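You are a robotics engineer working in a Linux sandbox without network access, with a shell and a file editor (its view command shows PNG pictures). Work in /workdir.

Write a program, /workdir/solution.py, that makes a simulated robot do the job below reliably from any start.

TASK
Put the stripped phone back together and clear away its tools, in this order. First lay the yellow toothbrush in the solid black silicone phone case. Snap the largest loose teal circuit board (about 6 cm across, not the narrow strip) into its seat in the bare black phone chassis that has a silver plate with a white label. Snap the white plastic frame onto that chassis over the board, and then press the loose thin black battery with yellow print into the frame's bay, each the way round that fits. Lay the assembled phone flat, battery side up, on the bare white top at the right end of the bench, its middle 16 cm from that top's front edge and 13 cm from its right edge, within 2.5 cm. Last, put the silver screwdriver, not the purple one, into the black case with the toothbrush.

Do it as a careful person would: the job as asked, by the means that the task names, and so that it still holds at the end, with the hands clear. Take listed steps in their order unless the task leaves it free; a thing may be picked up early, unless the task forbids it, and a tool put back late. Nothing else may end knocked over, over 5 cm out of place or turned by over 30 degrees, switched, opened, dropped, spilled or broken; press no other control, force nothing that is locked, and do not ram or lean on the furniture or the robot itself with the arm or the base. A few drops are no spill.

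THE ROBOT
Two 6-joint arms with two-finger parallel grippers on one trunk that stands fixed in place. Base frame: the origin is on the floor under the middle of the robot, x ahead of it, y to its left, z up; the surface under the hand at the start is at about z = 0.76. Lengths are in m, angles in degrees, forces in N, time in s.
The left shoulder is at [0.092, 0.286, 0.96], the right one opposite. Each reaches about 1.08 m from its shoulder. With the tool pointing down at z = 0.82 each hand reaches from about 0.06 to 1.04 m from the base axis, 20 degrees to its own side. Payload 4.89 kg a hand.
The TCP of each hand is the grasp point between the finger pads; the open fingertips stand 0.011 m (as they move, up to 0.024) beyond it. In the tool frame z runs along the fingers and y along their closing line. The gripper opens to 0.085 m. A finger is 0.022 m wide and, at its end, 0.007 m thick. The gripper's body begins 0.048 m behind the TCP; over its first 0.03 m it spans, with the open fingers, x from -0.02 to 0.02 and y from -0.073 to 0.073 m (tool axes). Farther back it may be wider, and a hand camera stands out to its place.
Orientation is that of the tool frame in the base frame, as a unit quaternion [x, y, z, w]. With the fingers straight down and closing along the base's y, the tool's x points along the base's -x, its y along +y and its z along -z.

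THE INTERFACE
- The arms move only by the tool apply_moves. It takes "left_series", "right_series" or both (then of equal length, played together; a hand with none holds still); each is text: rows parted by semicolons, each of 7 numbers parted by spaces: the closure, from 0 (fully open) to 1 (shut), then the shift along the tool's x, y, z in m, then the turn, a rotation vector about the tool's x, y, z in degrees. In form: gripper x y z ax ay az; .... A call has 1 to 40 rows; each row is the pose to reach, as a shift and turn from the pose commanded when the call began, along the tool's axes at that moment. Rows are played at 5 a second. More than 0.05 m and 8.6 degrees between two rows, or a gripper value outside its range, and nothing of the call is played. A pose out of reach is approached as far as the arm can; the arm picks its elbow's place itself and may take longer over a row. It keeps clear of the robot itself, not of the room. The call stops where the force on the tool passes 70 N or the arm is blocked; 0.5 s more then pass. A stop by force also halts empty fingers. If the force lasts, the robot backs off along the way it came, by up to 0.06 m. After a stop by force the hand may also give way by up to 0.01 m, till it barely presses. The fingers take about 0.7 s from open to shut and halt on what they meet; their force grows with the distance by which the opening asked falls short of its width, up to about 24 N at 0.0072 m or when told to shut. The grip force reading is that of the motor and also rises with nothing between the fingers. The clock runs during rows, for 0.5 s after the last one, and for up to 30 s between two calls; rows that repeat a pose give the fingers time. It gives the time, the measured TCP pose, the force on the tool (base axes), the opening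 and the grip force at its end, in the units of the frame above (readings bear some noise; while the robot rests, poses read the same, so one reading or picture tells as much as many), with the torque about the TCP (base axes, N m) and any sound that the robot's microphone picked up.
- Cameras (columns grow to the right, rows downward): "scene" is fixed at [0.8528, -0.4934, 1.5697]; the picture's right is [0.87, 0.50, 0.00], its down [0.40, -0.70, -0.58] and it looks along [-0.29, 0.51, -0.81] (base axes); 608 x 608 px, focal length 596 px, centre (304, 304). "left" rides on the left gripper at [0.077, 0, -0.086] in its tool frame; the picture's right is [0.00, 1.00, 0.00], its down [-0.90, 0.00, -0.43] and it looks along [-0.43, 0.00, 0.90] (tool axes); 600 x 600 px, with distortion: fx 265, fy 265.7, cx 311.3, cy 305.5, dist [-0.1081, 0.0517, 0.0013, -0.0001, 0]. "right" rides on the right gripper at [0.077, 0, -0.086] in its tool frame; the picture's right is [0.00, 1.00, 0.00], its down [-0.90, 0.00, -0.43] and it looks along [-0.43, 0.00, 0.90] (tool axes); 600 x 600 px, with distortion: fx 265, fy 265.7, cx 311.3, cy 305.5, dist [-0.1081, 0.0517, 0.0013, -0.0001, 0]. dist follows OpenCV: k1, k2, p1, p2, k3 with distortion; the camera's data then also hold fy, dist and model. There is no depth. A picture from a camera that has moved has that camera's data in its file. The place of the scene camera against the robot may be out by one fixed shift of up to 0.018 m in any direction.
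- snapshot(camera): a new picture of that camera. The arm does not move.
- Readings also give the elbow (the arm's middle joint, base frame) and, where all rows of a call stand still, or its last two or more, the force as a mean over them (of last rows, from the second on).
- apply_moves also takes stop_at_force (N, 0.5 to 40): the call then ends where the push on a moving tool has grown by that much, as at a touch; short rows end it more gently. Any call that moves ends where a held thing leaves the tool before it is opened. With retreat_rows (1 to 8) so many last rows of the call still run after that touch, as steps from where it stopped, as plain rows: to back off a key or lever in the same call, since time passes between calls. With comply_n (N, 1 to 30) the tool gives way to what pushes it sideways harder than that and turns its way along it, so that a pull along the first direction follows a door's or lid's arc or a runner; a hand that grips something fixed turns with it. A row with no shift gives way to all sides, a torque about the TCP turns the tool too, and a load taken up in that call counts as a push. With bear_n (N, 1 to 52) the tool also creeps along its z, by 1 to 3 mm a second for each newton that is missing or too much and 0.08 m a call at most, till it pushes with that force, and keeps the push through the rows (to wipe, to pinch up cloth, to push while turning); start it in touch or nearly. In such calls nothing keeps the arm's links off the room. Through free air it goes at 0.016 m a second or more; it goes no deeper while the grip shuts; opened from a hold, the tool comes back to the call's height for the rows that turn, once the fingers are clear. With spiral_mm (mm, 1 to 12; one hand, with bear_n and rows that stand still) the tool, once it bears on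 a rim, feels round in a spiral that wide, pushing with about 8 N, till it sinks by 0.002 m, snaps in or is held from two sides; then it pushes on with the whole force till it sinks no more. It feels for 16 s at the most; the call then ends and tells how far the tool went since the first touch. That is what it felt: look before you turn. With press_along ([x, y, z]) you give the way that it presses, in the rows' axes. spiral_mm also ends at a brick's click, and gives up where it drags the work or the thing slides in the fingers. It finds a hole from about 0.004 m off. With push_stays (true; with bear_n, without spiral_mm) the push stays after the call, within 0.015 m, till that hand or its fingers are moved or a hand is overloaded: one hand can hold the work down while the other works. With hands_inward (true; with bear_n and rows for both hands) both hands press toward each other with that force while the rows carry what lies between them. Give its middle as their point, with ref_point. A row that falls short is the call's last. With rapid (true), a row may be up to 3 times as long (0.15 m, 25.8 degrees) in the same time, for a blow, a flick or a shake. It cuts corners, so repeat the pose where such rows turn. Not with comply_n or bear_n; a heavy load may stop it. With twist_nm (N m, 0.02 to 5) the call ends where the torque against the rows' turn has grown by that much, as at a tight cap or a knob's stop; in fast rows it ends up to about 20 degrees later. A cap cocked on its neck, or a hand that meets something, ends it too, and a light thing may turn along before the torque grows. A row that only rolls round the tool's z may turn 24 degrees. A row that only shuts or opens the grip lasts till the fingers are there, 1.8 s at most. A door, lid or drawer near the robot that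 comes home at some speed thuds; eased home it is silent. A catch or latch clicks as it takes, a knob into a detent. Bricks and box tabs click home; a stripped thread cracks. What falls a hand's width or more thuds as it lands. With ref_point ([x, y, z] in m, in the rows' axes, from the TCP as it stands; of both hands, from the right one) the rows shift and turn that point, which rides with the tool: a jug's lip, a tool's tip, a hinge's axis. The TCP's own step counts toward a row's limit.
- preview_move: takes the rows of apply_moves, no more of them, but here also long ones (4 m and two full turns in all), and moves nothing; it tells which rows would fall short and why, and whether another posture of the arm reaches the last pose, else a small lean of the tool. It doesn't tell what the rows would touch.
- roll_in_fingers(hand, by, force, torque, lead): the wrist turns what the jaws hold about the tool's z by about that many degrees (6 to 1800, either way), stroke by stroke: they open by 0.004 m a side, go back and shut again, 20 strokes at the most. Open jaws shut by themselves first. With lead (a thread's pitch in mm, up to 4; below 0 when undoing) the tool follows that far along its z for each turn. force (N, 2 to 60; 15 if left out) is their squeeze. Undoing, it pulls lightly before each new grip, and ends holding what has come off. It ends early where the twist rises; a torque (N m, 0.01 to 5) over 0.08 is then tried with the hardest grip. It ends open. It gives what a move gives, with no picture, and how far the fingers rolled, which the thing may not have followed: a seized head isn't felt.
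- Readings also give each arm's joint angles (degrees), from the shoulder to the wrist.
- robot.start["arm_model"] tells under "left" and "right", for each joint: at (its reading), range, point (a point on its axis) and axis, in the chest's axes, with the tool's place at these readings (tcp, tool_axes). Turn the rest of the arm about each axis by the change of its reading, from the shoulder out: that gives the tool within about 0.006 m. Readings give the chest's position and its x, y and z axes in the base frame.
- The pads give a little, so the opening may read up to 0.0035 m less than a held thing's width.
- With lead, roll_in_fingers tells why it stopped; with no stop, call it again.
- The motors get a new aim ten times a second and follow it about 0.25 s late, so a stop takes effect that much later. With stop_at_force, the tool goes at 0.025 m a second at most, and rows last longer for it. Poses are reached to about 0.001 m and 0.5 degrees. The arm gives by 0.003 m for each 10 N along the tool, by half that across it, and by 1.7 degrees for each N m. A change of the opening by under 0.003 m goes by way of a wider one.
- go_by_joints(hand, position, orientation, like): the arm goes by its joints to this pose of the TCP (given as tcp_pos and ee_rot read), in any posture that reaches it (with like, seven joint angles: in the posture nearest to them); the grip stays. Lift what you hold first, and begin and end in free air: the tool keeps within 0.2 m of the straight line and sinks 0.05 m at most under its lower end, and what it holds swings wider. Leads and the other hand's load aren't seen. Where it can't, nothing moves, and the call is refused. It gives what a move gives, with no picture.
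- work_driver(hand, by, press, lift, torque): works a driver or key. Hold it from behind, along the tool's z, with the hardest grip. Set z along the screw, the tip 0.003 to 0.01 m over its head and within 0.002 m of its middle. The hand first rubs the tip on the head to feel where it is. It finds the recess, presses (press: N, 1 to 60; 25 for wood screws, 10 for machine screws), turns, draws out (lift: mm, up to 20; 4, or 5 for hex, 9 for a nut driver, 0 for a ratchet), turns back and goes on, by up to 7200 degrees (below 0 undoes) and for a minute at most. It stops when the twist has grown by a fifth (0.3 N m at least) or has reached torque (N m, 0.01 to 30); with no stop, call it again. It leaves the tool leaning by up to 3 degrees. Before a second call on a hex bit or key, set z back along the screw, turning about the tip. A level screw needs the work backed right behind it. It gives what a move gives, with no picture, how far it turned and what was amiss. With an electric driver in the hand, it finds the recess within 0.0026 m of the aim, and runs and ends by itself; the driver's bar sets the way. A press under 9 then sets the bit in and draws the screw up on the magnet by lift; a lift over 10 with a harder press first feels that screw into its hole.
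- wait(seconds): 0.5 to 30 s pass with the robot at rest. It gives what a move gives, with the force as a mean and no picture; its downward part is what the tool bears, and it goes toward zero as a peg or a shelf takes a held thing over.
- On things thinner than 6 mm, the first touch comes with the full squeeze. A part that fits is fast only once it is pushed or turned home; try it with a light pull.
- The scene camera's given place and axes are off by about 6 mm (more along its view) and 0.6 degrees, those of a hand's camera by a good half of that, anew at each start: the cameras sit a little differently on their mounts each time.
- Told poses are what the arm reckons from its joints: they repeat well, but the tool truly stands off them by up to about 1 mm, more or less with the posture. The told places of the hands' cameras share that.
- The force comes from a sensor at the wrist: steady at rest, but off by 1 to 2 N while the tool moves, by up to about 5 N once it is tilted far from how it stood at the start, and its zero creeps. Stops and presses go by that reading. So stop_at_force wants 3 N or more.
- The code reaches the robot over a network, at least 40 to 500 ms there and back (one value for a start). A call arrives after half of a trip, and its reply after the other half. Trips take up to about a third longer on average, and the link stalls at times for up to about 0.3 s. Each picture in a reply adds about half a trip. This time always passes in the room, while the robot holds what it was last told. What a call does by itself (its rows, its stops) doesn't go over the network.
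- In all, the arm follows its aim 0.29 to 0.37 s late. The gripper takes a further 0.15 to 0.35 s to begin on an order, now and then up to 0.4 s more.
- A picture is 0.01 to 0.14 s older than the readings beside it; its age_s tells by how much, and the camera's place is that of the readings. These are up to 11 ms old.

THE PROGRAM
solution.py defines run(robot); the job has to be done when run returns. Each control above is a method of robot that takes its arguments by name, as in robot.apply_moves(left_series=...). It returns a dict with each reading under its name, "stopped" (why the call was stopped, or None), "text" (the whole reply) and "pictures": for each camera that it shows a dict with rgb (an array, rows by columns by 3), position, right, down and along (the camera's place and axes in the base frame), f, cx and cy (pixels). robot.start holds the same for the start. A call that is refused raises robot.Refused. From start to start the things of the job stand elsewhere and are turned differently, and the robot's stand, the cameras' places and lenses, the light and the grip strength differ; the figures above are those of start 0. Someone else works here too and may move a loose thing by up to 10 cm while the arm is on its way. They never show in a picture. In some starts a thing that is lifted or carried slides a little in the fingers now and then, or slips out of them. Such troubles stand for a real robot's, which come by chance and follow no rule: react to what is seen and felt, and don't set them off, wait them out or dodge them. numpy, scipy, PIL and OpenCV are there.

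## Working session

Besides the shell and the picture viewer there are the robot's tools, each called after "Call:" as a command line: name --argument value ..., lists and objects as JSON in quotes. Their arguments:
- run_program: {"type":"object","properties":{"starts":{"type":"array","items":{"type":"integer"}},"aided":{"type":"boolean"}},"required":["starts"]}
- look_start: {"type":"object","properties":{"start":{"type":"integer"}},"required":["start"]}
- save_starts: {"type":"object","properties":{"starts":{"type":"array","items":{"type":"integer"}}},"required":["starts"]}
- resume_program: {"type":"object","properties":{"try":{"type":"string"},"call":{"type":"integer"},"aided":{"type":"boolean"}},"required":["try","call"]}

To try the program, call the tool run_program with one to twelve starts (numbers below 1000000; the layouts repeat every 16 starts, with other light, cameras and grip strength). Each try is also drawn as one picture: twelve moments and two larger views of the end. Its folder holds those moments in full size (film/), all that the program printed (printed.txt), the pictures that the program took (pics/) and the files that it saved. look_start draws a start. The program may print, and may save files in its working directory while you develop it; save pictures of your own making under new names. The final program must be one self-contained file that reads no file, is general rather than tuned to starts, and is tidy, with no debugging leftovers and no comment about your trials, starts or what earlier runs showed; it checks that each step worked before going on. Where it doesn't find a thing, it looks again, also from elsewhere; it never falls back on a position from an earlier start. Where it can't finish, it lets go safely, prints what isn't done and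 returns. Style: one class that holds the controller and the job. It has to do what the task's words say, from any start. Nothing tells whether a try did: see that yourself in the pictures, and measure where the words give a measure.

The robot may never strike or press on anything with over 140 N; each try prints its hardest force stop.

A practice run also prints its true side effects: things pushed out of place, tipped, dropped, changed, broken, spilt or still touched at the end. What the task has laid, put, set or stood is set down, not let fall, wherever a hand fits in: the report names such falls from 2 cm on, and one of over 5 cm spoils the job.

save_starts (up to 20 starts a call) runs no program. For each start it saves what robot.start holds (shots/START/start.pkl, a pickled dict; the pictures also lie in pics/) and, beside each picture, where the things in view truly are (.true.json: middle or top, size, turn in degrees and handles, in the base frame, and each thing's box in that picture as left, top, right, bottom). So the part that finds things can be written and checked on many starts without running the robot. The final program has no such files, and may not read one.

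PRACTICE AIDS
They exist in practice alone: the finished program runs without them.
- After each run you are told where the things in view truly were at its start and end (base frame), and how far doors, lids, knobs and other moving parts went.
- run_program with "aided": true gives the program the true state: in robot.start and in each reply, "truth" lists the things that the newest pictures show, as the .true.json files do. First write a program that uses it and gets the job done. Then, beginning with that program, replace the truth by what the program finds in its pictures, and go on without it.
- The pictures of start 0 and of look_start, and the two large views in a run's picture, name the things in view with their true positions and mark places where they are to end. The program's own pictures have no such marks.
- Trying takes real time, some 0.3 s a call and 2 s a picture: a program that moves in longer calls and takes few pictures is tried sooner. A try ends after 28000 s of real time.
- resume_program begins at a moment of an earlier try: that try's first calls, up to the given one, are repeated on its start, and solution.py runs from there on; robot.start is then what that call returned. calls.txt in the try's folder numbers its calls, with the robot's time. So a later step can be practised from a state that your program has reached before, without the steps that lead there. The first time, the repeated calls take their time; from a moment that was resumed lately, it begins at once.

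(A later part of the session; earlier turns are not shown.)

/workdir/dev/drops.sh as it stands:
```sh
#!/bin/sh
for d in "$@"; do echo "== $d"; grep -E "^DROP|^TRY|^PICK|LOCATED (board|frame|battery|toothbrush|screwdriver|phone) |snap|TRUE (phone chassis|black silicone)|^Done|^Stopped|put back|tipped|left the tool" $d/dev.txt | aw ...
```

```bash
cd /workdir && dev/drops.sh runs/020_start8 runs/020_start10 | cut -c1-420; echo; awk '/Done: snap the board/{p=1} p' runs/020_start10/dev.txt | grep -vE "load fit" | cut -c1-150 | head -100
```

```text
== runs/020_start8
  [z -0.01 t 0.0] sides True;
DROP shifted screwdriver [ 0.757 -0.127] <mv> <mv>  [z -0.11 t 0.1] sides True;
DROP shifted frame [0.61 0.25]  [z 0.15 t 0.0] sides True;
DROP shifted battery [0.8   0.262]  [z 0.04 t 0.0] sides True;
DROP shifted board [0.721 0.022] sides <mv> True; <mv>
DROP shifted chassis [0.768 0.11 ]
DROP late {'frame', 'chassis', 'case', 'screwdriver'} Done: find the bench
 <mv>
DROP stale case  [z -0.03 t 0.0] sides True;  [z -1.41 t 3.7] Done: lay the toothbrush in the case

DROP stale chassis  [z 0.07 t 0.0] sides (left) False;  [z 0.03 t 0.0] sides True; SNAP Done: snap the board into the chassis
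  [z -0.04 t 0.0]
DROP stale frame sides False;  [z -0.08 t 0.0] sides True; SNAP Done: snap the frame onto the chassis
  [z 0.13 t 0.0] sides True; SNAP  [z 0.04 t 0.2] Done: press the battery into its bay
  [z -0.49 t 0.0] sides <mv> True; <mv> <mv> <mv> <mv>  [z -0.42 t 0.1] Done: lay the phone on the white top
  [z -0.00 t 0.0]
DROP stale screwdriver sides False;  [z 0.18 t 0.0] sides False;  [z -0.00 t 0.0] sides False;  [z -0.01 t 0.0] sides False;  [z -0.00 t 0.0] sides False;  [z -0.00 t 0.0] sides False;  [z -0.00 t 0.0] sides False;  [z -0.00 t 0.0] sides False; Stopped, because the screwdriver is not in the case. Not done: put the screwdriver in the case; see that all has stayed in place
== runs/020_start10
  [z 0.00 t 0.0] sides True;
DROP shifted screwdriver [ 0.706 -0.091] <mv> <mv> <mv> <mv>  [z -0.90 t 0.1] sides True;
DROP shifted frame [0.61  0.196]  [z -0.30 t 0.4] sides True;
DROP shifted battery [0.8   0.201]  [z -0.20 t 0.0] sides True;
DROP shifted board [ 0.721 -0.03 ] sides <mv> True; <mv>
DROP shifted chassis [0.684 0.103]
DROP late {'screwdriver', 'chassis', 'battery', 'case', 'board', 'frame'} Done: find the bench
 <mv>
DROP stale case  [z 0.50 t 1.5] sides True; <mv>  [z 12.68 t 1.8] Done: lay the toothbrush in the case

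DROP stale chassis  [z -0.23 t 0.1]
DROP stale board ends False;  [z -0.13 t 0.0] sides True; SNAP Done: snap the board into the chassis
  [z 12.20 t 10.1]
DROP stale frame sides False;  [z 12.36 t 10.1] sides False;  [z 12.67 t 10.2] ends False;  [z 12.97 t 10.2] ends False;  [z 13.05 t 10.3] sides False;  [z 13.11 t 10.3] sides False;  [z 13.09 t 10.3] ends False;  [z 13.23 t 10.3] ends False;  [z 13.29 t 10.4] sides False; <mv>  [z 12.95 t 10.2] sides False; <mv>  [z 13.29 t 10.3] ends False;  [z 13.22 t 10.3] ends False; Stopped, because the frame did not snap in. N

Done: snap the board into the chassis
   c283 568 l 740.1 106.7 tip 41.2 yaw 8.0 gap 0.8 -0.1 -0.2 0.0 w 85.2 Fz -0.2 g 0.0
  P77 c284 inspect
 sight chassis with board  684.89   99.08 -0.55 yaw  -82.03 tilt 0.2 seen 1.00 score 0.83
LOCATED chassis with board  684.89   99.08 -0.55 yaw  -82.03 tilt 0.2 seen 1.00 score 0.83
 sight frame  700.11  188.39 -0.09 yaw  -89.93 tilt 0.1 seen 1.00 score 0.94
   c285 574 l 755.3 188.7 tip 41.4 yaw 0.1 gap 0.2 0.2 0.0 -0.1 w 85.2 Fz -0.6 g 0.0
  P78 c286 inspect
 sight frame 
   c287 577 l 700.2 188.2 tip 139.2 yaw -0.0 gap 0.1 -0.2 -0.2 0.0 w 85.2 Fz -1.2 g 0.0
  P79 c288 leads
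 sight frame 
   c289 580 l 767.1 238.1 tip 139.8 yaw 25.0 gap 0.1 0.3 0.4 -0.2 w 85.2 Fz -0.7 g 0.1
  P80 c290 survey
   c291 582 l 934.1 241.7 tip 139.7 yaw 25.0 gap 0.1 -0.2 0.3 0.2 w 85.2 Fz -0.7 g 0.1
  P81 c292 survey
   c293 585 l 890.1 93.0 tip 139.5 yaw 25.0 gap 0.1 -0.3 0.1 0.2 w 85.2 Fz -0.4 g 0.0
  P82 c294 survey
   c295 587 l 766.0 67.9 tip 139.8 yaw 25.0 gap -0.4 0.1 0.4 0.2 w 85.2 Fz -0.9 g 0.0
  P83 c296 survey
 sight frame  943.72  -97.47 11.93 yaw  -11.15 tilt 10.1 seen 0.89 score 0.89
   c297 591 l 765.8 67.7 tip 239.6 yaw 25.1 gap -0.2 -0.2 0.2 0.1 w 85.2 Fz -0.9 g 0.1
   c298 596 l 450.4 450.1 tip 240.2 yaw -0.1 gap 0.4 0.1 0.8 -0.2 w 85.2 Fz -0.8 g 0.0
   c299 602 r 896.9 -67.4 tip 41.8 yaw 78.9 gap 0.2 0.4 0.4 0.0 w 85.2 Fz 0.0 g 0.0
  P84 c300 inspect
 sight frame  942.97  -97.22 12.20 yaw  -11.29 tilt 10.1 seen 0.92 score 0.82
LOCATED frame  942.97  -97.22 12.20 yaw  -11.29 tilt 10.1 seen 0.92 score 0.82
DROP stale frame
TRY frame sides
   c301 607 r 699.9 188.7 tip 40.1 yaw 0.0 gap -0.6 -0.2 -1.3 -0.0 w 85.2 Fz 0.1 g 0.1
   c302 608 r 699.9 188.7 tip 37.4 yaw 0.0 gap -0.4 -0.2 -1.0 -0.0 w 78.5 Fz -0.1 g 0.1
   c303 611 r 700.4 189.1 tip 7.0 yaw 0.0 gap -0.1 0.2 -0.1 -0.0 w 78.5 Fz -0.1 g 0.1 6.0
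   c304 614 r 700.2 189.0 tip 0.0 yaw -0.0 gap -0.3 0.0 4.9 -0.0 w 78.5 Fz 0.9 g 0.2 3.0 TOUCH
   c305 616 r 700.3 189.4 tip 3.0 yaw -0.0 gap 0.1 0.4 0.0 0.0 w 78.5 Fz 0.2 g 0.0
   c306 617 r 700.9 188.8 tip -0.1 yaw -0.0 gap 0.7 -0.3 1.1 0.0 w 64.8 Fz 3.3 g 1.6
   c307 619 r 701.1 189.0 tip 3.2 yaw -0.0 gap 0.9 -0.1 0.1 0.0 w 78.7 Fz 0.0 g 0.1
   c308 620 r 700.7 188.6 tip 30.7 yaw -0.0 gap 0.3 -0.5 -0.4 0.0 w 78.7 Fz 0.1 g 0.0
PICK frame False
   c309 622 r 700.6 188.8 tip 39.5 yaw -0.0 gap 0.1 -0.2 0.4 0.0 w 78.7 Fz -0.6 g 0.1
   c310 625 r 683.4 172.0 tip 236.6 yaw -0.0 gap -0.1 -0.3 -0.2 0.0 w 78.7 Fz 0.0 g 0.1
   c311 631 r 420.8 -500.7 tip 236.2 yaw 0.0 gap 0.8 -0.7 -0.6 0.0 w 78.7 Fz 0.9 g 0.1
   c312 635 l 755.4 188.6 tip 40.4 yaw -0.0 gap -0.1 -0.3 -1.0 -0.3 w 85.2 Fz -0.5 g 0.0
  P85 c313 inspect
 sight frame 
   c314 638 l 699.8 189.0 tip 138.6 yaw -0.1 gap -0.7 0.1 -0.8 -0.2 w 85.2 Fz -0.7 g 0.0
  P86 c315 leads
 sight frame 
   c316 641 l 767.2 237.6 tip 138.8 yaw 25.0 gap 0.2 -0.2 -0.6 0.1 w 85.2 Fz 0.1 g 0.0
  P87 c317 survey
   c318 644 l 933.9 241.8 tip 139.2 yaw 25.0 gap -0.1 -0.1 -0.2 -0.0 w 85.2 Fz -0.6 g 0.0
  P88 c319 survey
   c320 646 l 889.8 93.3 tip 139.2 yaw 25.0 gap -0.2 -0.0 -0.2 -0.0 w 85.2 Fz -0.6 g 0.0
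  P89 c321 survey
   c322 648 l 766.2 67.9 tip 139.4 yaw 25.0 gap -0.2 0.1 0.0 -0.0 w 85.2 Fz -0.5 g 0.0
  P90 c323 survey
 sight frame  943.96  -97.51 12.00 yaw  -11.17 tilt 10.1 seen 0.89 score 0.89
   c324 653 l 766.2 67.8 tip 239.7 yaw 25.0 gap 0.0 -0.1 0.3 -0.0 w 85.2 Fz -0.7 g 0.1
   c325 658 l 449.4 449.9 tip 239.4 yaw -0.1 gap -0.6 -0.1 0.0 -0.2 w 85.2 Fz -0.7 g 0.1
   c326 663 r 897.0 -67.1 tip 39.6 yaw 78.8 gap 0.2 0.8 0.8 -0.0 w 78.7 Fz 0.0 g 0.0
   c327 665 r 897.0 -67.2 tip 42.3 yaw 78.8 gap 0.2 0.5 0.7 -0.0 w 85.2 Fz 0.0 g 0.1
  P91 c328 inspect
 sight frame  942.65  -97.15 12.36 yaw  -11.38 tilt 10.1 seen 0.93 score 0.85
LOCATED frame  942.65  -97.15 12.36 yaw  -11.38 tilt 10.1 seen 0.93 score 0.85
TRY frame sides
   c329 667 r 912.7 -107.7 tip 42.2 yaw 78.7 gap 0.1 0.4 0.8 0.2 w 85.2 Fz -0.2 g 0.0
   c330 669 r 912.7 -107.7 tip 39.4 yaw 78.7 gap 0.1 0.3 0.5 0.1 w 78.5 Fz -0.3 g 0.1
   c331 670 r 920.7 -103.8 tip 34.0 yaw 78.9 gap -22.4 -9.0 14.7 0.3 w 78.5 Fz 0.7 g 0.0 6.0 right hand out of reach, approached as far as the arm can
   c332 675 r 921.8 -104.6 tip 22.4 yaw 78.7 gap 1.1 -0.8 12.8 -0.2 w 78.5 Fz 1.6 g 1.0 3.0 TOUCH
PICK frame False
   c333 677 r 920.5 -104.4 tip 38.5 yaw 78.8 gap -1.3 0.2 -0.2 0.2 w 78.5 Fz 0.5 g 0.0
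   c334 678 r 895.5 -67.0 tip 38.8 yaw 78.6 gap -1.0 0.3 0.1 0.1 w 78.5 Fz 0.8 g 0.1
   c335 680 r 895.5 -67.3 tip 41.3 yaw 78.7 gap -0.8 -0.1 -0.1 0.1 w 85.2 Fz 0.3 g 0.0
  P92 c336 inspect
 sight frame  942.27  -96.70 12.67 yaw  -11.43 tilt 10.2 seen 0.90 score 0.81
LOCATED frame  942.27  -96.70 12.67 yaw  -11.43 tilt 10.2 seen 0.90 score 0.81
TRY frame ends
   c337 685 r 901.2 -78.4 tip 41.3 yaw -11.4 gap 0.0 0.2 -0.1 -0.0 w 85.2 Fz -0.3 g 0.0
   c338 687 r 901.2 -78.4 tip 36.0 yaw -11.5 gap 0.0 0.1 0.0 -0.0 w 70.3 Fz -0.3 g 0.1
   c339 688 r 910.2 -74.2 tip 30.3 yaw -11.5 gap -38.0 -17.3 17.6 -0.0 w 70.3 Fz 0.1 g 0.0 6.0 right hand out of reach, approached as far as the arm c
   c340 693 r 909.0 -74.2 tip 21.3 yaw -11.5 gap -1.2 0.0 8.9 -0.0 w 70.3 Fz 1.4 g 0.7 3.0 TOUCH
PICK frame False
   c341 694 r 909.5 -74.2 tip 35.8 yaw -11.5 gap 0.5 0.0 -0.2 0.0 w 70.3 Fz -0.3 g 0.1
   c342 699 r 897.4 -67.0 tip 36.0 yaw 78.6 gap 1.1 -0.2 0.0 -0.0 w 70.3 Fz -0.3 g 0.2
   c343 700 r 897.4 -66.9 tip 41.4 yaw 78.6 gap 0.8 -0.0 0.0 -0.0 w 85.2 Fz -0.3 g 0.1
  P93 c344 inspect
 sight frame  942.07  -97.06 12.97 yaw  -11.49 tilt 10.2 seen 0.92 score 0.82
LOCATED frame  942.07  -97.06 12.97 yaw  -11.49 tilt 10.2 seen 0.92 score 0.82
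TRY frame ends
   c345 706 r 901.3 -78.5 tip 41.5 yaw -11.5 gap 0.0 0.3 0.1 0.1 w 85.2 Fz 0.2 g 0.0
   c346 708 r 901.3 -78.5 tip 36.2 yaw -11.4 gap 0.0 0.2 0.2 0.1 w 70.3 Fz 0.7 g 0.1
   c347 709 r 910.2 -74.4 tip 30.5 yaw -11.4 gap -37.9 -17.2 17.5 0.2 w 70.3 Fz -0.3 g 0.0 6.0 right hand out of reach, approached as far as the arm c
   c348 714 r 910.7 -74.1 tip 21.2 yaw -11.4 gap 0.5 0.3 8.9 0.0 w 70.3 Fz 1.0 g 0.3 3.0 TOUCH
PICK frame False
   c349 715 r 910.2 -75.1 tip 35.6 yaw -11.4 gap -0.5 -1.0 -0.4 -0.0 w 70.3 Fz 0.1 g 0.1
   c350 719 r 896.2 -66.8 tip 36.4 yaw 78.5 gap -0.2 0.2 0.4 0.0 w 70.3 Fz -0.2 g 0.0
   c351 721 r 896.2 -66.8 tip 41.8 yaw 78.5 gap -0.2 0.2 0.3 0.0 w 85.2 Fz 0.1 g 0.0
  P94 c352 inspect
 sight frame  941.91  -97.35 13.05 yaw  -11.51 tilt 10.3 seen 0.92 score 0.80
LOCATED frame  941.91  -97.35 13.05 yaw  -11.51 tilt 10.3 seen 0.92 score 0.80
TRY frame sides
```

```bash
cd /workdir && ls && wc -l src/* && cat src/5_find.py
```

```text
__pycache__
build.sh
dev
pics
runs
shots
solution.py
src
start0
  190 src/1_head.py
   20 src/2_init.py
  302 src/3_vision.py
  111 src/4_motion.py
  153 src/5_find.py
  396 src/6_job.py
 1172 total
    # ---------------------------------------------------------------- looking around

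    def cloth_spot(self, views):
        """The middle of the warm-coloured cloth, as far as both hands reach it with ease."""
        total = count = 0
        for view in views:
            log, valid, places = self.top_view(view, (0.62, 0.0), 160, 4 * MM, TABLE)
            total, count = total + np.clip(log[..., 0] - log[..., 2], -0.5, 0.6) * valid, count + valid
        warmth = cv2.blur(total / np.maximum(count, 1), (36, 36))
        for shoulder in SHOULDERS.values():
            warmth[np.linalg.norm(places[..., :2] - shoulder, axis=2) > REACH - 0.11] = -1
        return places[np.unravel_index(warmth.argmax(), warmth.shape)][:2]

    def calibrate(self):
        """Find how the hand's camera really sits, from views of the cloth with the wrist turned and shifted."""
        results = []
        for shift in ((0, 0), (0, 0.06), (0.04, 0.03)):
            self.travel(self.cloth + shift, MIDDLE)
            views = [self.look_from(self.cloth + shift + beyond * self.direction(heading), TABLE + 0.065, heading)
                     for beyond, heading in ((0.035, -70), (0.06, 0), (0.01, 0), (0.035, 70))]
            results.append(self.solve_camera(views))
            if results[-1][1] < 0.25 * MM:
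                break
        self.correction[self.hand] = min(results, key=lambda result: result[1])[0]
        self.calibrated.add(self.hand)

    def find_corner(self, view):
        """The fit of the white top's front right corner in a view, or None."""
        log, valid, places = self.top_view(view, view.position, 300, 2.5 * MM, TABLE)
        brightness = log.mean(2)
        white = valid & (np.ptp(log, axis=2) < 0.22) & (brightness > np.percentile(brightness[valid], 97) - 0.4)
        white = cv2.morphologyEx(white.astype(np.uint8), cv2.MORPH_OPEN, np.ones((13, 13), np.uint8))
        count, labels, stats, _ = cv2.connectedComponentsWithStats(white)
        if count < 2:
            return None
        cells = places[labels == 1 + stats[1:, cv2.CC_STAT_AREA].argmax()]
        guess = self.pose(*cells[(cells[:, 0] + cells[:, 1]).argmin()], 0)
        fit = self.fit(view, self.edge_model(["corner"], 1.0, 3 * MM), guess, slack=12 * MM)
        return fit if fit.score > 0.7 and fit.seen > 0.7 else None

    def get_bearings(self):
        """Make room, calibrate the right camera and find the white top, from whose corner the bench is measured."""
        self.park()
        self.hand = "right"
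        self.cloth = self.cloth_spot([self.look_from((0.62, -0.02), HIGH)])
        self.use("right")
        self.travel(self.cloth, HIGH)
        for place in ((0.62, -0.3), (0.7, -0.4), (0.54, -0.2), (0.78, -0.3), (0.6, -0.52)):
            fit = self.find_corner(self.look_from(place, HIGH))
            if fit:
                self.corner = self.level(fit.pose)
                self.travel(self.cloth, HIGH)
                return
        raise RuntimeError("the white top was not found")

    def bench(self, place):
        """A place on the bench in the base frame."""
        return self.apply(self.corner, (*place, 0))[:2]

    def survey(self, hand, sweep):
        """Views of a hand's part of the bench; each further sweep takes new ones from other places."""
        if sweep or hand not in self.surveys:
            self.use(hand)
            shift, heading = (((0, 0), 0), ((0.06, 0.07), 25), ((-0.06, 0.04), -25))[sweep]
            self.surveys[hand] = [self.look_from(self.bench(np.add(station, shift)), MIDDLE, heading)
                                  for station in STATIONS[hand]]
        return self.surveys[hand]

    def in_work_area(self, pose):
        """Whether a hand gets near there, leaving alone the back of the white top, where tall things stand."""
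        back, left, _ = self.apply(np.linalg.inv(self.corner), pose[:3, 3])
        near = min(self.stretch(hand, pose[:2, 3]) for hand in SHOULDERS) < REACH + 0.08
        return near and back > -0.2 and left > 0 and (back < 0.2 or left > 0.2)

    def has_paint(self, name, fit):
        """Whether a fit shows the thing's own colours, taken against the bright parts of its view."""
        for start, end, weights, least, most in PAINT.get(name, ()):
            white = np.percentile(fit.view.rgb[fit.view.free > 0][::7].mean(1), 90) + 12.0
            points = np.linspace((0, start, 8), (0, end, 8), 25) * MM
            pixels = self.project(fit.view, self.apply(fit.pose, points))[None]
            free = self.sample(fit.view.free, pixels, False)[0] > 0
            values = np.log((self.sample(fit.view.rgb, pixels)[0][free] + 12.0) / white) @ weights
            if not free.any() or not least < np.median(values) < most:
                return False
        return True

    def settle(self, view, model, guess):
        """The better of two fits: lying as guessed, or tilted on top of something."""
        flat = self.fit(view, model, guess, slack=4 * MM)
        propped = self.fit(view, model, flat.pose, lift=4 * MM, lean=4.0)
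        return propped if propped.score > flat.score + 0.08 and propped.pose[2, 3] > TABLE - 2 * MM else flat

    def sightings(self, name, views, near=None, looks=None):
        """Where the views show a thing in its first few looks (or all), maybe near a pose; the best fit first."""
        fits = []
        for view in views:
            for model in self.models[name][:looks]:
                guesses = self.proposals(view, model)
                if near is not None:
                    guesses = [near] + [guess for guess in guesses if self.apart(guess, near) < 0.16]
                fits += [self.settle(view, model, guess) for guess in guesses]
        found = []
        for fit in sorted(fits, key=lambda fit: -fit.score * min(fit.seen + 0.3, 1.0) * len(fit.model.xy) ** 0.6):
            fresh = all(self.apart(fit.pose, other.pose) > 0.03 for other in found)
            if fresh and fit.score > 0.85 * THINGS[name].least and fit.seen > 0.35 and self.has_paint(name, fit):
                found.append(fit)
        return [fit for fit in found if self.in_work_area(fit.pose)]

    def hand_for(self, place, wish):
        """The wished hand if it reaches a place, or else the nearer one."""
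        nearer = min(SHOULDERS, key=lambda hand: self.stretch(hand, place))
        return wish if self.stretch(wish, place) <= REACH else nearer

    def inspect(self, name, lead, hand=None):
        """Look closely where a thing should be, following it if it is near; its fit, or None."""
        thing = THINGS[name]
        for _ in range(3):
            self.use(self.hand_for(lead[:2, 3], hand or thing.hand))
            heading = self.fold(self.yaw(lead) + 90)
            view = self.look_from(lead[:2, 3] + thing.beyond * self.direction(heading), thing.height, heading)
            fit = next(iter(self.sightings(name, [view], lead)), None)
            if fit is None:
                return None
            if self.apart(fit.pose, lead) < 0.015 and abs(self.fold(self.yaw(fit.pose) - self.yaw(lead))) < 15:
                return fit if fit.score > thing.least else None
            lead = fit.pose
        return None

    def leads(self, name):
        """Poses worth a close look for a thing, likeliest first; when they run out, it looks around anew."""
        own = THINGS[name].hand
        for sweep in range(3):
            for hand in [own] + [other for other in SHOULDERS if other != own and sweep]:
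                if name in self.known and not sweep:
                    poses = [self.known[name]]
                else:
                    fits = self.sightings(name, self.survey(hand, sweep), looks=None if sweep else 1)
                    poses = [fit.pose for fit in fits[:3 if sweep else 2]]
                for pose in poses:
                    yield pose
                    if pose is poses[0]:
                        view = self.look_from(pose[:2, 3], MIDDLE)
                        yield from [fit.pose for fit in self.sightings(name, [view], pose)[:2]]

    def locate(self, name, hand=None):
        """A close fit of a thing as it lies now; the hand that took the view is then the working one."""
        for lead in self.leads(name):
            fit = self.inspect(name, lead, hand)
            if fit:
                self.known[name] = fit.pose
                return fit
        raise RuntimeError(f"the {name} was not found")
```

```bash
cd /workdir && cat src/6_job.py
```

```text
    # ---------------------------------------------------------------- gripping and carrying

    def carried(self):
        """The pose of the held thing."""
        return self.tool() @ self.load.hold

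    def beyond_outline(self, shape, pose, points):
        """How far points lie outside the box that outlines a shape at this pose; below zero inside."""
        _, _, right, top, radius = np.array(SHAPES[shape][0][1]) * MM
        over = np.abs(self.apply(np.linalg.inv(pose), points)[..., :2]) - (right - radius, top - radius)
        return np.linalg.norm(np.maximum(over, 0), axis=-1) + np.minimum(over.max(-1), 0) - radius

    def finger_places(self, grip, pose):
        """Points under the open fingertips of a grip by the sides."""
        across, along = np.meshgrid(np.outer((-1, 1), grip.before / 2 + np.array((0, 4, 8))), np.arange(-12, 13, 4))
        return self.apply(pose, (np.c_[across.ravel(), along.ravel()] + grip.spot) @ np.eye(2, 3) * MM)

    def choose_grip(self, name, pose, base, misses):
        """A part's grip: by the ends if the base is in the way of its sides, unless the part stands proud of it.

        After every two misses the other grip is taken.
        """
        cramped = self.beyond_outline("tray", base.pose, self.finger_places(GRIPS[name], pose)).min() < 3 * MM
        across, along = np.abs(pose[2, :2])
        proud = pose[2, 3] + GRIPS[name].size[2] * MM > TABLE + 0.01
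        by_ends = cramped and not proud and along < max(across, 0.06)
        return (END_GRIPS if (by_ends + misses // 2) % 2 else GRIPS)[name]

    def grip_heading(self, grip, start, end):
        """Of the two headings for a grip, the one that turns the wrist least on the way between two poses."""
        swing = self.wrap(self.yaw(end) - self.yaw(start))
        headings = [self.wrap(self.yaw(start) + grip.turn + turn) for turn in (0, 180)]
        return min(headings, key=lambda heading: max(abs(heading), abs(self.wrap(heading + swing))))

    def tool_grip(self, name, pose, case):
        """The pose and grip by which to take a tool near its balance point without pinching the case's rim.

        That is clear of the rim, or else where the tool lies on top of it; None if it lies close alongside.
        """
        usual = GRIPS[name]
        grips = [usual._replace(spot=(0, usual.spot[1] + shift)) for shift in sorted(range(-36, 25, 4), key=abs)]
        for grip in grips:
            beyond = self.beyond_outline("case", case.pose, self.finger_places(grip, pose))
            if beyond.min() > 1.5 * MM or beyond.max() < -6 * MM:
                return self.level(pose), grip
        for grip in grips:
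            if -6 * MM < self.beyond_outline("case", case.pose, self.apply(pose, np.r_[grip.spot, 0] * MM)) < MM:
                return self.level(pose, TABLE + RIM[2]), grip
        return None

    def pick(self, name, pose, grip, end=None):
        """Grip a thing, leaning with it if it is propped up, and lift it; tells whether that worked."""
        flat = self.tilt(pose) < 2 and pose[2, 3] < TABLE + 2 * MM
        pose = self.level(pose) if flat else pose.copy()
        spot, normal = self.apply(pose, np.r_[grip.spot, 0] * MM), pose[:3, 2]
        heading, snaps = self.grip_heading(grip, pose, pose if end is None else end), self.snaps
        self.travel(spot, LOW, heading)
        self.set_opening(grip.before * MM)
        above = spot + normal * self.finger_length(grip.before * MM) + (0, 0, 7 * MM)
        stopped = self.move(above, heading, pace=0.008, lean=np.cross((0, 0, 1), normal), stop_at_force=6.0)
        if not (stopped or self.touch_down(spot[2] - TABLE + 12 * MM)):
            return False
        short = self.tip_height() - (spot[2] - TABLE)
        if short > (grip.size[2] + 1) * MM:
            return False
        clearance = grip.clearance * MM - (short + MM if abs(short) > MM else 0)
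        if clearance > 0.5 * MM:
            self.rise(clearance)
        self.set_opening(grip.asked * MM)
        if name in TOOLS:
            pose[2, 3] += max(short, 0)
        if name not in self.homes or (flat and grip == GRIPS[name]):
            self.homes[name] = pose
        self.load = SimpleNamespace(name=name, grip=grip, hold=np.linalg.inv(self.tool()) @ pose, ends=None)
        if self.snaps > snaps or abs(self.opening() - grip.held * MM) > 4 * MM:
            self.release()
            return False
        if name == "toothbrush":
            self.load.ends = self.brush_ends(self.look())
        lift = max(grip.lift * MM + TABLE - pose[2, 3], 0.015)
        return self.check_load(self.rise(lift, pace=0.005)) is not None

    def is_empty(self):
        """Whether the fingers have closed further than the load would let them."""
        return self.opening() < (self.load.grip.held + self.load.grip.asked + 0.3) / 2 * MM

    def brush_ends(self, view):
        """How much of each end of the held toothbrush shows where it was when it was gripped."""
        model = self.models["toothbrush"][0]
        pixels = self.project(view, self.apply(self.carried(), np.c_[model.xy * (0.78, 0.95), model.upper]))
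        shown = np.log(self.sample(view.rgb, pixels[None])[0] + 12.0) @ LIME > 0.17
        return np.array([shown[side * model.xy[:, 1] > 0.055].mean() for side in (-1, 1)])

    def mask_thing(self, view, name, pose):
        """Mark what a thing hides in the view."""
        width, length, height = GRIPS[name].size
        solid = FRAME_BARS if name == "frame" else [(-width / 2, -length / 2, width / 2, length / 2)]
        for left, bottom, right, top in np.array(solid) * MM:
            self.mask_box(view, pose, (left, right), (bottom, top), (0, height * MM))
        return view

    def check_load(self, stopped):
        """After a move, see how the held thing sits; the view with that thing masked, or None if it is given up."""
        load = self.load
        if stopped or self.is_empty():
            self.abandon(stopped)
            return None
        view = self.look()
        if load.name == "toothbrush" and np.any(self.brush_ends(view) < load.ends - 0.35):
            print("The toothbrush has tipped in the fingers.")
            self.set_down()
            return None
        if load.name not in TOOLS:
            model = self.models[load.name][0]
            firm = self.fit(view, model, self.carried(), lift=0.5 * MM, lean=0.5)
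            slid = self.fit(view, model, self.carried(), slack=8 * MM, lift=3 * MM, lean=5.0)
            fit = slid if slid.score > firm.score + 0.1 else firm
            if fit.score < 0.85 * THINGS[load.name].least:
                self.abandon(None)
                return None
            load.hold = np.linalg.inv(self.tool()) @ fit.pose
        return self.mask_thing(view, load.name, self.carried())

    def tool_for(self, pose):
        """The position and heading of the upright hand that bring the held thing to a level pose."""
        hold = DOWN @ self.load.hold
        heading = self.wrap(self.yaw(pose) - self.yaw(hold))
        return pose[:3, 3] - self.apply(self.pose(0, 0, 0, heading), hold[:3, 3]), heading

    def lengthwise(self, heading):
        """The yaw of the held thing that lays it along a heading without turning the hand round."""
        return heading + math.copysign(90, self.yaw(DOWN @ self.load.hold))

    def carry(self, pose, height=None):
        """Take the held thing to a pose with its underside this many mm over the table; tells why it stopped."""
        height = self.load.grip.lift if height is None else height
        return self.move(*self.tool_for(self.level(pose, TABLE + height * MM)), pace=0.016)

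    def trim(self, pose):
        """Make up for the arm's sticking, if the held thing is still measured off a pose; tells why it stopped."""
        error = np.r_[(pose - self.carried())[:2, 3], 0]
        return self.play(np.outer((0.7, 0.7), error)) if np.linalg.norm(error) > 0.9 * MM else None

    def escort(self, pose):
        """Carry the held thing to a pose, the long toothbrush in hops; the last view, or None if it is given up."""
        start, view = self.carried(), None
        swing = self.tool_for(pose)[1] - self.heading()
        way = self.apart(start, pose) + 0.05 * abs(math.radians(swing))
        hops = math.ceil(way / 0.04) if self.load.name == "toothbrush" else 1
        for share in np.linspace(0, 1, max(hops, 1) + 1)[1:]:
            place = start[:3, 3] + share * (pose[:3, 3] - start[:3, 3])
            view = self.check_load(self.carry(self.pose(*place, self.yaw(pose) - (1 - share) * swing)))
            if view is None:
                break
        return view

    def release(self):
        """Open the fingers a little and draw them up."""
        self.known[self.load.name] = self.level(self.carried(), max(self.carried()[2, 3], TABLE))
        before, self.load = self.load.grip.before, None
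        self.set_opening(max(before * MM, self.opening() + 4 * MM))
        self.rise(0.028)

    def set_down(self, rest=4 * MM):
        """Lower the held thing until it rests, and let go.

        One that touches higher than it can rest has tipped in the fingers: a loose grip lets it swing level.
        """
        self.touch_down(self.carried()[2, 3] - TABLE + 8 * MM)
        if self.carried()[2, 3] > TABLE + rest and not self.is_empty():
            if self.load.grip.held - self.load.grip.asked > 3.5:
                self.set_opening(self.opening() - 0.7 * MM)
            self.touch_down(self.carried()[2, 3] - TABLE + 4 * MM)
        self.release()

    def abandon(self, stopped):
        """Give up a grip: note where a lost thing fell, or put back one that may still be held."""
        name = self.load.name
        gone = "left the tool" in (stopped or "") or self.is_empty()
        if not gone:
            stopped = self.carry(self.carried()) or self.carry(self.homes[name])
            gone = "left the tool" in (stopped or "") or self.is_empty()
        if gone:
            self.known[name], self.load = self.level(self.carried()), None
        else:
            self.set_down()
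        print(f"The {name} was {'lost' if gone else 'put back'}.")

    def follow(self, name, fit, view):
        """Refit a thing in a view in which another one covers it partly; None if it is no longer to be seen."""
        again, least = self.fit(view, fit.model, fit.pose), THINGS[name].least
        if again.score <= least:
            again = next((other for other in self.sightings(name, [view], fit.pose) if other.score > least), None)
        if again:
            self.known[name] = again.pose
        return again

    # ---------------------------------------------------------------- the assembly

    @staticmethod
    def seat(name, base):
        """The pose of a part in its seat."""
        seat = np.eye(4)
        seat[:3, 3] = np.array(SEATS[name]) * MM
        return base.pose @ seat

    def line_up(self, name, base):
        """Bring the held part just over its seat, or else give up the grip; the base's fit, or None if it is gone."""
        mount, grip = MOUNTS[name], self.load.grip
        height = grip.lift
        for _ in range(6):
            planned = self.tool_for(self.seat(name, base))
            view = self.check_load(self.carry(self.seat(name, base), height))
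            if view is None:
                return base
            base = self.follow(mount.base, base, view)
            if base is None or self.tilt(self.carried()) > 3:
                break
            seat = self.seat(name, base)
            position, heading = self.tool_for(seat)
            change = np.linalg.norm(position[:2] - planned[0][:2]) + abs(heading - planned[1]) * MM
            if height == mount.hover and change < 1.2 * MM:
                if (change > 0.4 * MM and self.carry(seat, height)) or self.trim(seat):
                    break
                return base
            if change > 8 * MM and height == mount.hover:
                self.rise((grip.lift - height) * MM)
            height = mount.hover if change < 8 * MM else grip.lift
        self.abandon(self.now["stopped"])
        return base

    def press_home(self, name, base):
        """Press with the closed fingertips on a part in its seat, spot after spot, until it snaps."""
        snaps, heading = self.snaps, self.fold(self.yaw(base.pose) + 90)
        for spot in MOUNTS[name].spots:
            place = self.apply(self.seat(name, base), np.array(spot) * MM)
            self.travel(place, LOW, heading)
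            self.set_opening(0.0)
            above = place + (0, 0, self.finger_length(0.0) + 8 * MM)
            if self.move(above, heading, pace=0.008, stop_at_force=6.0) or self.touch_down(14 * MM):
                self.play(np.outer((0.3, 0.6, 1, 1, 1), (0, 0, -4 * MM)))
            self.rise(0.024)
            if self.snaps > snaps:
                return

    def snap_in(self, name):
        """Put a part in its seat and press it home, until it has snapped and is seen to sit there."""
        mount, snaps, base, misses, pressed = MOUNTS[name], self.snaps, None, 0, False
        for _ in range(12):
            base = base or self.locate(mount.base, "left")
            part = self.locate(name, "left")
            if self.beyond_outline("tray", base.pose, part.pose[:3, 3]) < 0.04:
                base = self.follow(mount.base, base, self.mask_thing(part.view, name, part.pose)) or base
            if not pressed and self.apart(part.pose, self.seat(name, base)) < 2.5 * MM:
                self.press_home(name, base)
                pressed = True
            elif self.pick(name, part.pose, self.choose_grip(name, part.pose, base, misses), base.pose):
                base, misses = self.line_up(name, base), 0
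                pressed = self.load is not None
                if pressed:
                    self.touch_down((mount.hover + 4) * MM)
                    self.release()
                    if self.snaps == snaps:
                        self.press_home(name, base)
            else:
                misses += 1
            if self.snaps > snaps:
                self.known[mount.result] = self.known[mount.base]
                self.locate(mount.result, "left")
                return
        raise RuntimeError(f"the {name} did not snap in")

    # ---------------------------------------------------------------- laying things down

    def lies_in_case(self, name, pose, case):
        """Whether a tool is inside the rim; the toothbrush is longer than the case, so its handle may stick out."""
        ends = (-20, 87) if name == "toothbrush" else (-60, 60)
        return self.beyond_outline("case", case.pose, self.apply(pose, np.outer(ends, (0, MM, 0)))).max() < -5 * MM

    def place_in_case(self, name, case):
        """The pose for the held tool: along the case, each tool in its own half, the brush's head on the floor."""
        yaw = self.lengthwise(self.fold(self.yaw(case.pose) + 90))
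        head = np.sign(math.cos(math.radians(yaw - self.yaw(case.pose))))
        spot = 13 * self.free_half, -21 * head if name == "toothbrush" else 0, 0
        return self.pose(*self.apply(case.pose, np.array(spot) * MM), yaw)

    def slide_case(self, case, pose):
        """Draw the case a little away from a tool close alongside it, with a finger inside its far rim."""
        local = self.apply(np.linalg.inv(case.pose), pose[:3, 3])
        axis = np.argmax((np.abs(local) - RIM)[:2])
        away = -np.sign(local[axis]) * case.pose[:3, axis]
        place = case.pose[:3, 3] + RIM[axis] * away + (0, 0, self.finger_length(14 * MM) + 6 * MM)
        heading = self.fold(math.degrees(math.atan2(away[1], away[0])) + 90)
        self.travel(place, LOW, heading)
        self.set_opening(14 * MM)
        if not self.move(place, heading, pace=0.008, stop_at_force=6.0):
            self.move(place + 25 * MM * away, heading, pace=0.004, stop_at_force=8.0)
            self.move(place + 21 * MM * away, heading)
        self.rise(0.028)

    def hand_over(self):
        """Leave the held thing on the white top, where the other hand reaches it."""
        self.lay(self.pose(*self.bench(HAND_OVER), TABLE, self.lengthwise(0)))

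    def lay(self, pose):
        """Take the held thing along the bare front of the bench to a pose and set it down."""
        start, end, front = self.carried()[:2, 3], pose[:2, 3], self.bench(HAND_OVER)[0]
        route = [(front, start[1]), (front, end[1]), end] if self.apart(self.carried(), pose) > 0.04 else [end]
        for place in route:
            stop = self.pose(*place, TABLE, self.yaw(pose))
            if self.apart(self.carried(), stop) > 3 * MM and self.escort(stop) is None:
                return
        self.set_down()

    def lay_in_case(self, name, case):
        """Carry the held tool over the case, following the case if it has been moved, and set it down."""
        for _ in range(3):
            planned = self.place_in_case(name, case)
            view = self.escort(planned)
            if view is None:
                return
            case = self.follow("case", case, view)
            if case is None or self.apart(planned, self.place_in_case(name, case)) < 0.01:
                break
        if case is None or self.carry(self.place_in_case(name, case)):
            self.abandon(self.now["stopped"])
        else:
            self.set_down(rest=0.017)

    def stow(self, name):
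        """Lay a tool in the case, until it is seen to lie there."""
        slid = False
        for _ in range(8):
            case = self.locate("case")
            hand = self.hand
            tool = self.locate(name, hand)
            if self.lies_in_case(name, tool.pose, case):
                self.free_half = -math.copysign(1, self.apply(np.linalg.inv(case.pose), tool.pose[:3, 3])[0])
                return
            grasp = self.tool_grip(name, tool.pose, case)
            if grasp is None and not slid:
                self.slide_case(case, tool.pose)
                slid = True
            elif self.pick(name, *(grasp or (self.level(tool.pose, TABLE + RIM[2]), GRIPS[name]))):
                if self.hand == hand:
                    self.lay_in_case(name, case)
                else:
                    self.hand_over()
        raise RuntimeError(f"the {name} is not in the case")

    def deliver_phone(self, tolerance=7 * MM):
        """Lay the phone at its place on the white top, until it is seen to lie there."""
        goal = self.bench(GOAL)
        hand = self.hand_for(goal, "left")
        for _ in range(7):
            phone = self.locate("phone", hand)
            if np.linalg.norm(phone.pose[:2, 3] - goal) < tolerance and self.tilt(phone.pose) < 3:
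                return
            if not self.pick("phone", phone.pose, GRIPS["phone"]):
                continue
            if self.hand == hand:
                self.lay(self.pose(*goal, TABLE, self.lengthwise(0)))
            else:
                self.hand_over()
        raise RuntimeError("the phone is not at its place")

    # ---------------------------------------------------------------- the job

    def look_over(self):
        """Look again at what was laid down earlier, and set right what has not stayed in place."""
        self.stow("toothbrush")
        self.deliver_phone(tolerance=14 * MM)

    def do(self):
        """Work through the steps; if one cannot be finished, let go safely and tell what is left."""
        steps = [("find the bench", self.get_bearings),
                 ("lay the toothbrush in the case", lambda: self.stow("toothbrush")),
                 ("snap the board into the chassis", lambda: self.snap_in("board")),
                 ("snap the frame onto the chassis", lambda: self.snap_in("frame")),
                 ("press the battery into its bay", lambda: self.snap_in("battery")),
                 ("lay the phone on the white top", self.deliver_phone),
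                 ("put the screwdriver in the case", lambda: self.stow("screwdriver")),
                 ("see that all has stayed in place", self.look_over)]
        try:
            while steps:
                steps[0][1]()
                print("Done:", steps.pop(0)[0])
        except (RuntimeError, self.robot.Refused) as trouble:
            print(f"Stopped, because {trouble}. Not done: " + "; ".join(words for words, _ in steps))
            if self.load:
                self.set_down()
        self.park()


def run(robot):
    PhoneJob(robot).do()
```

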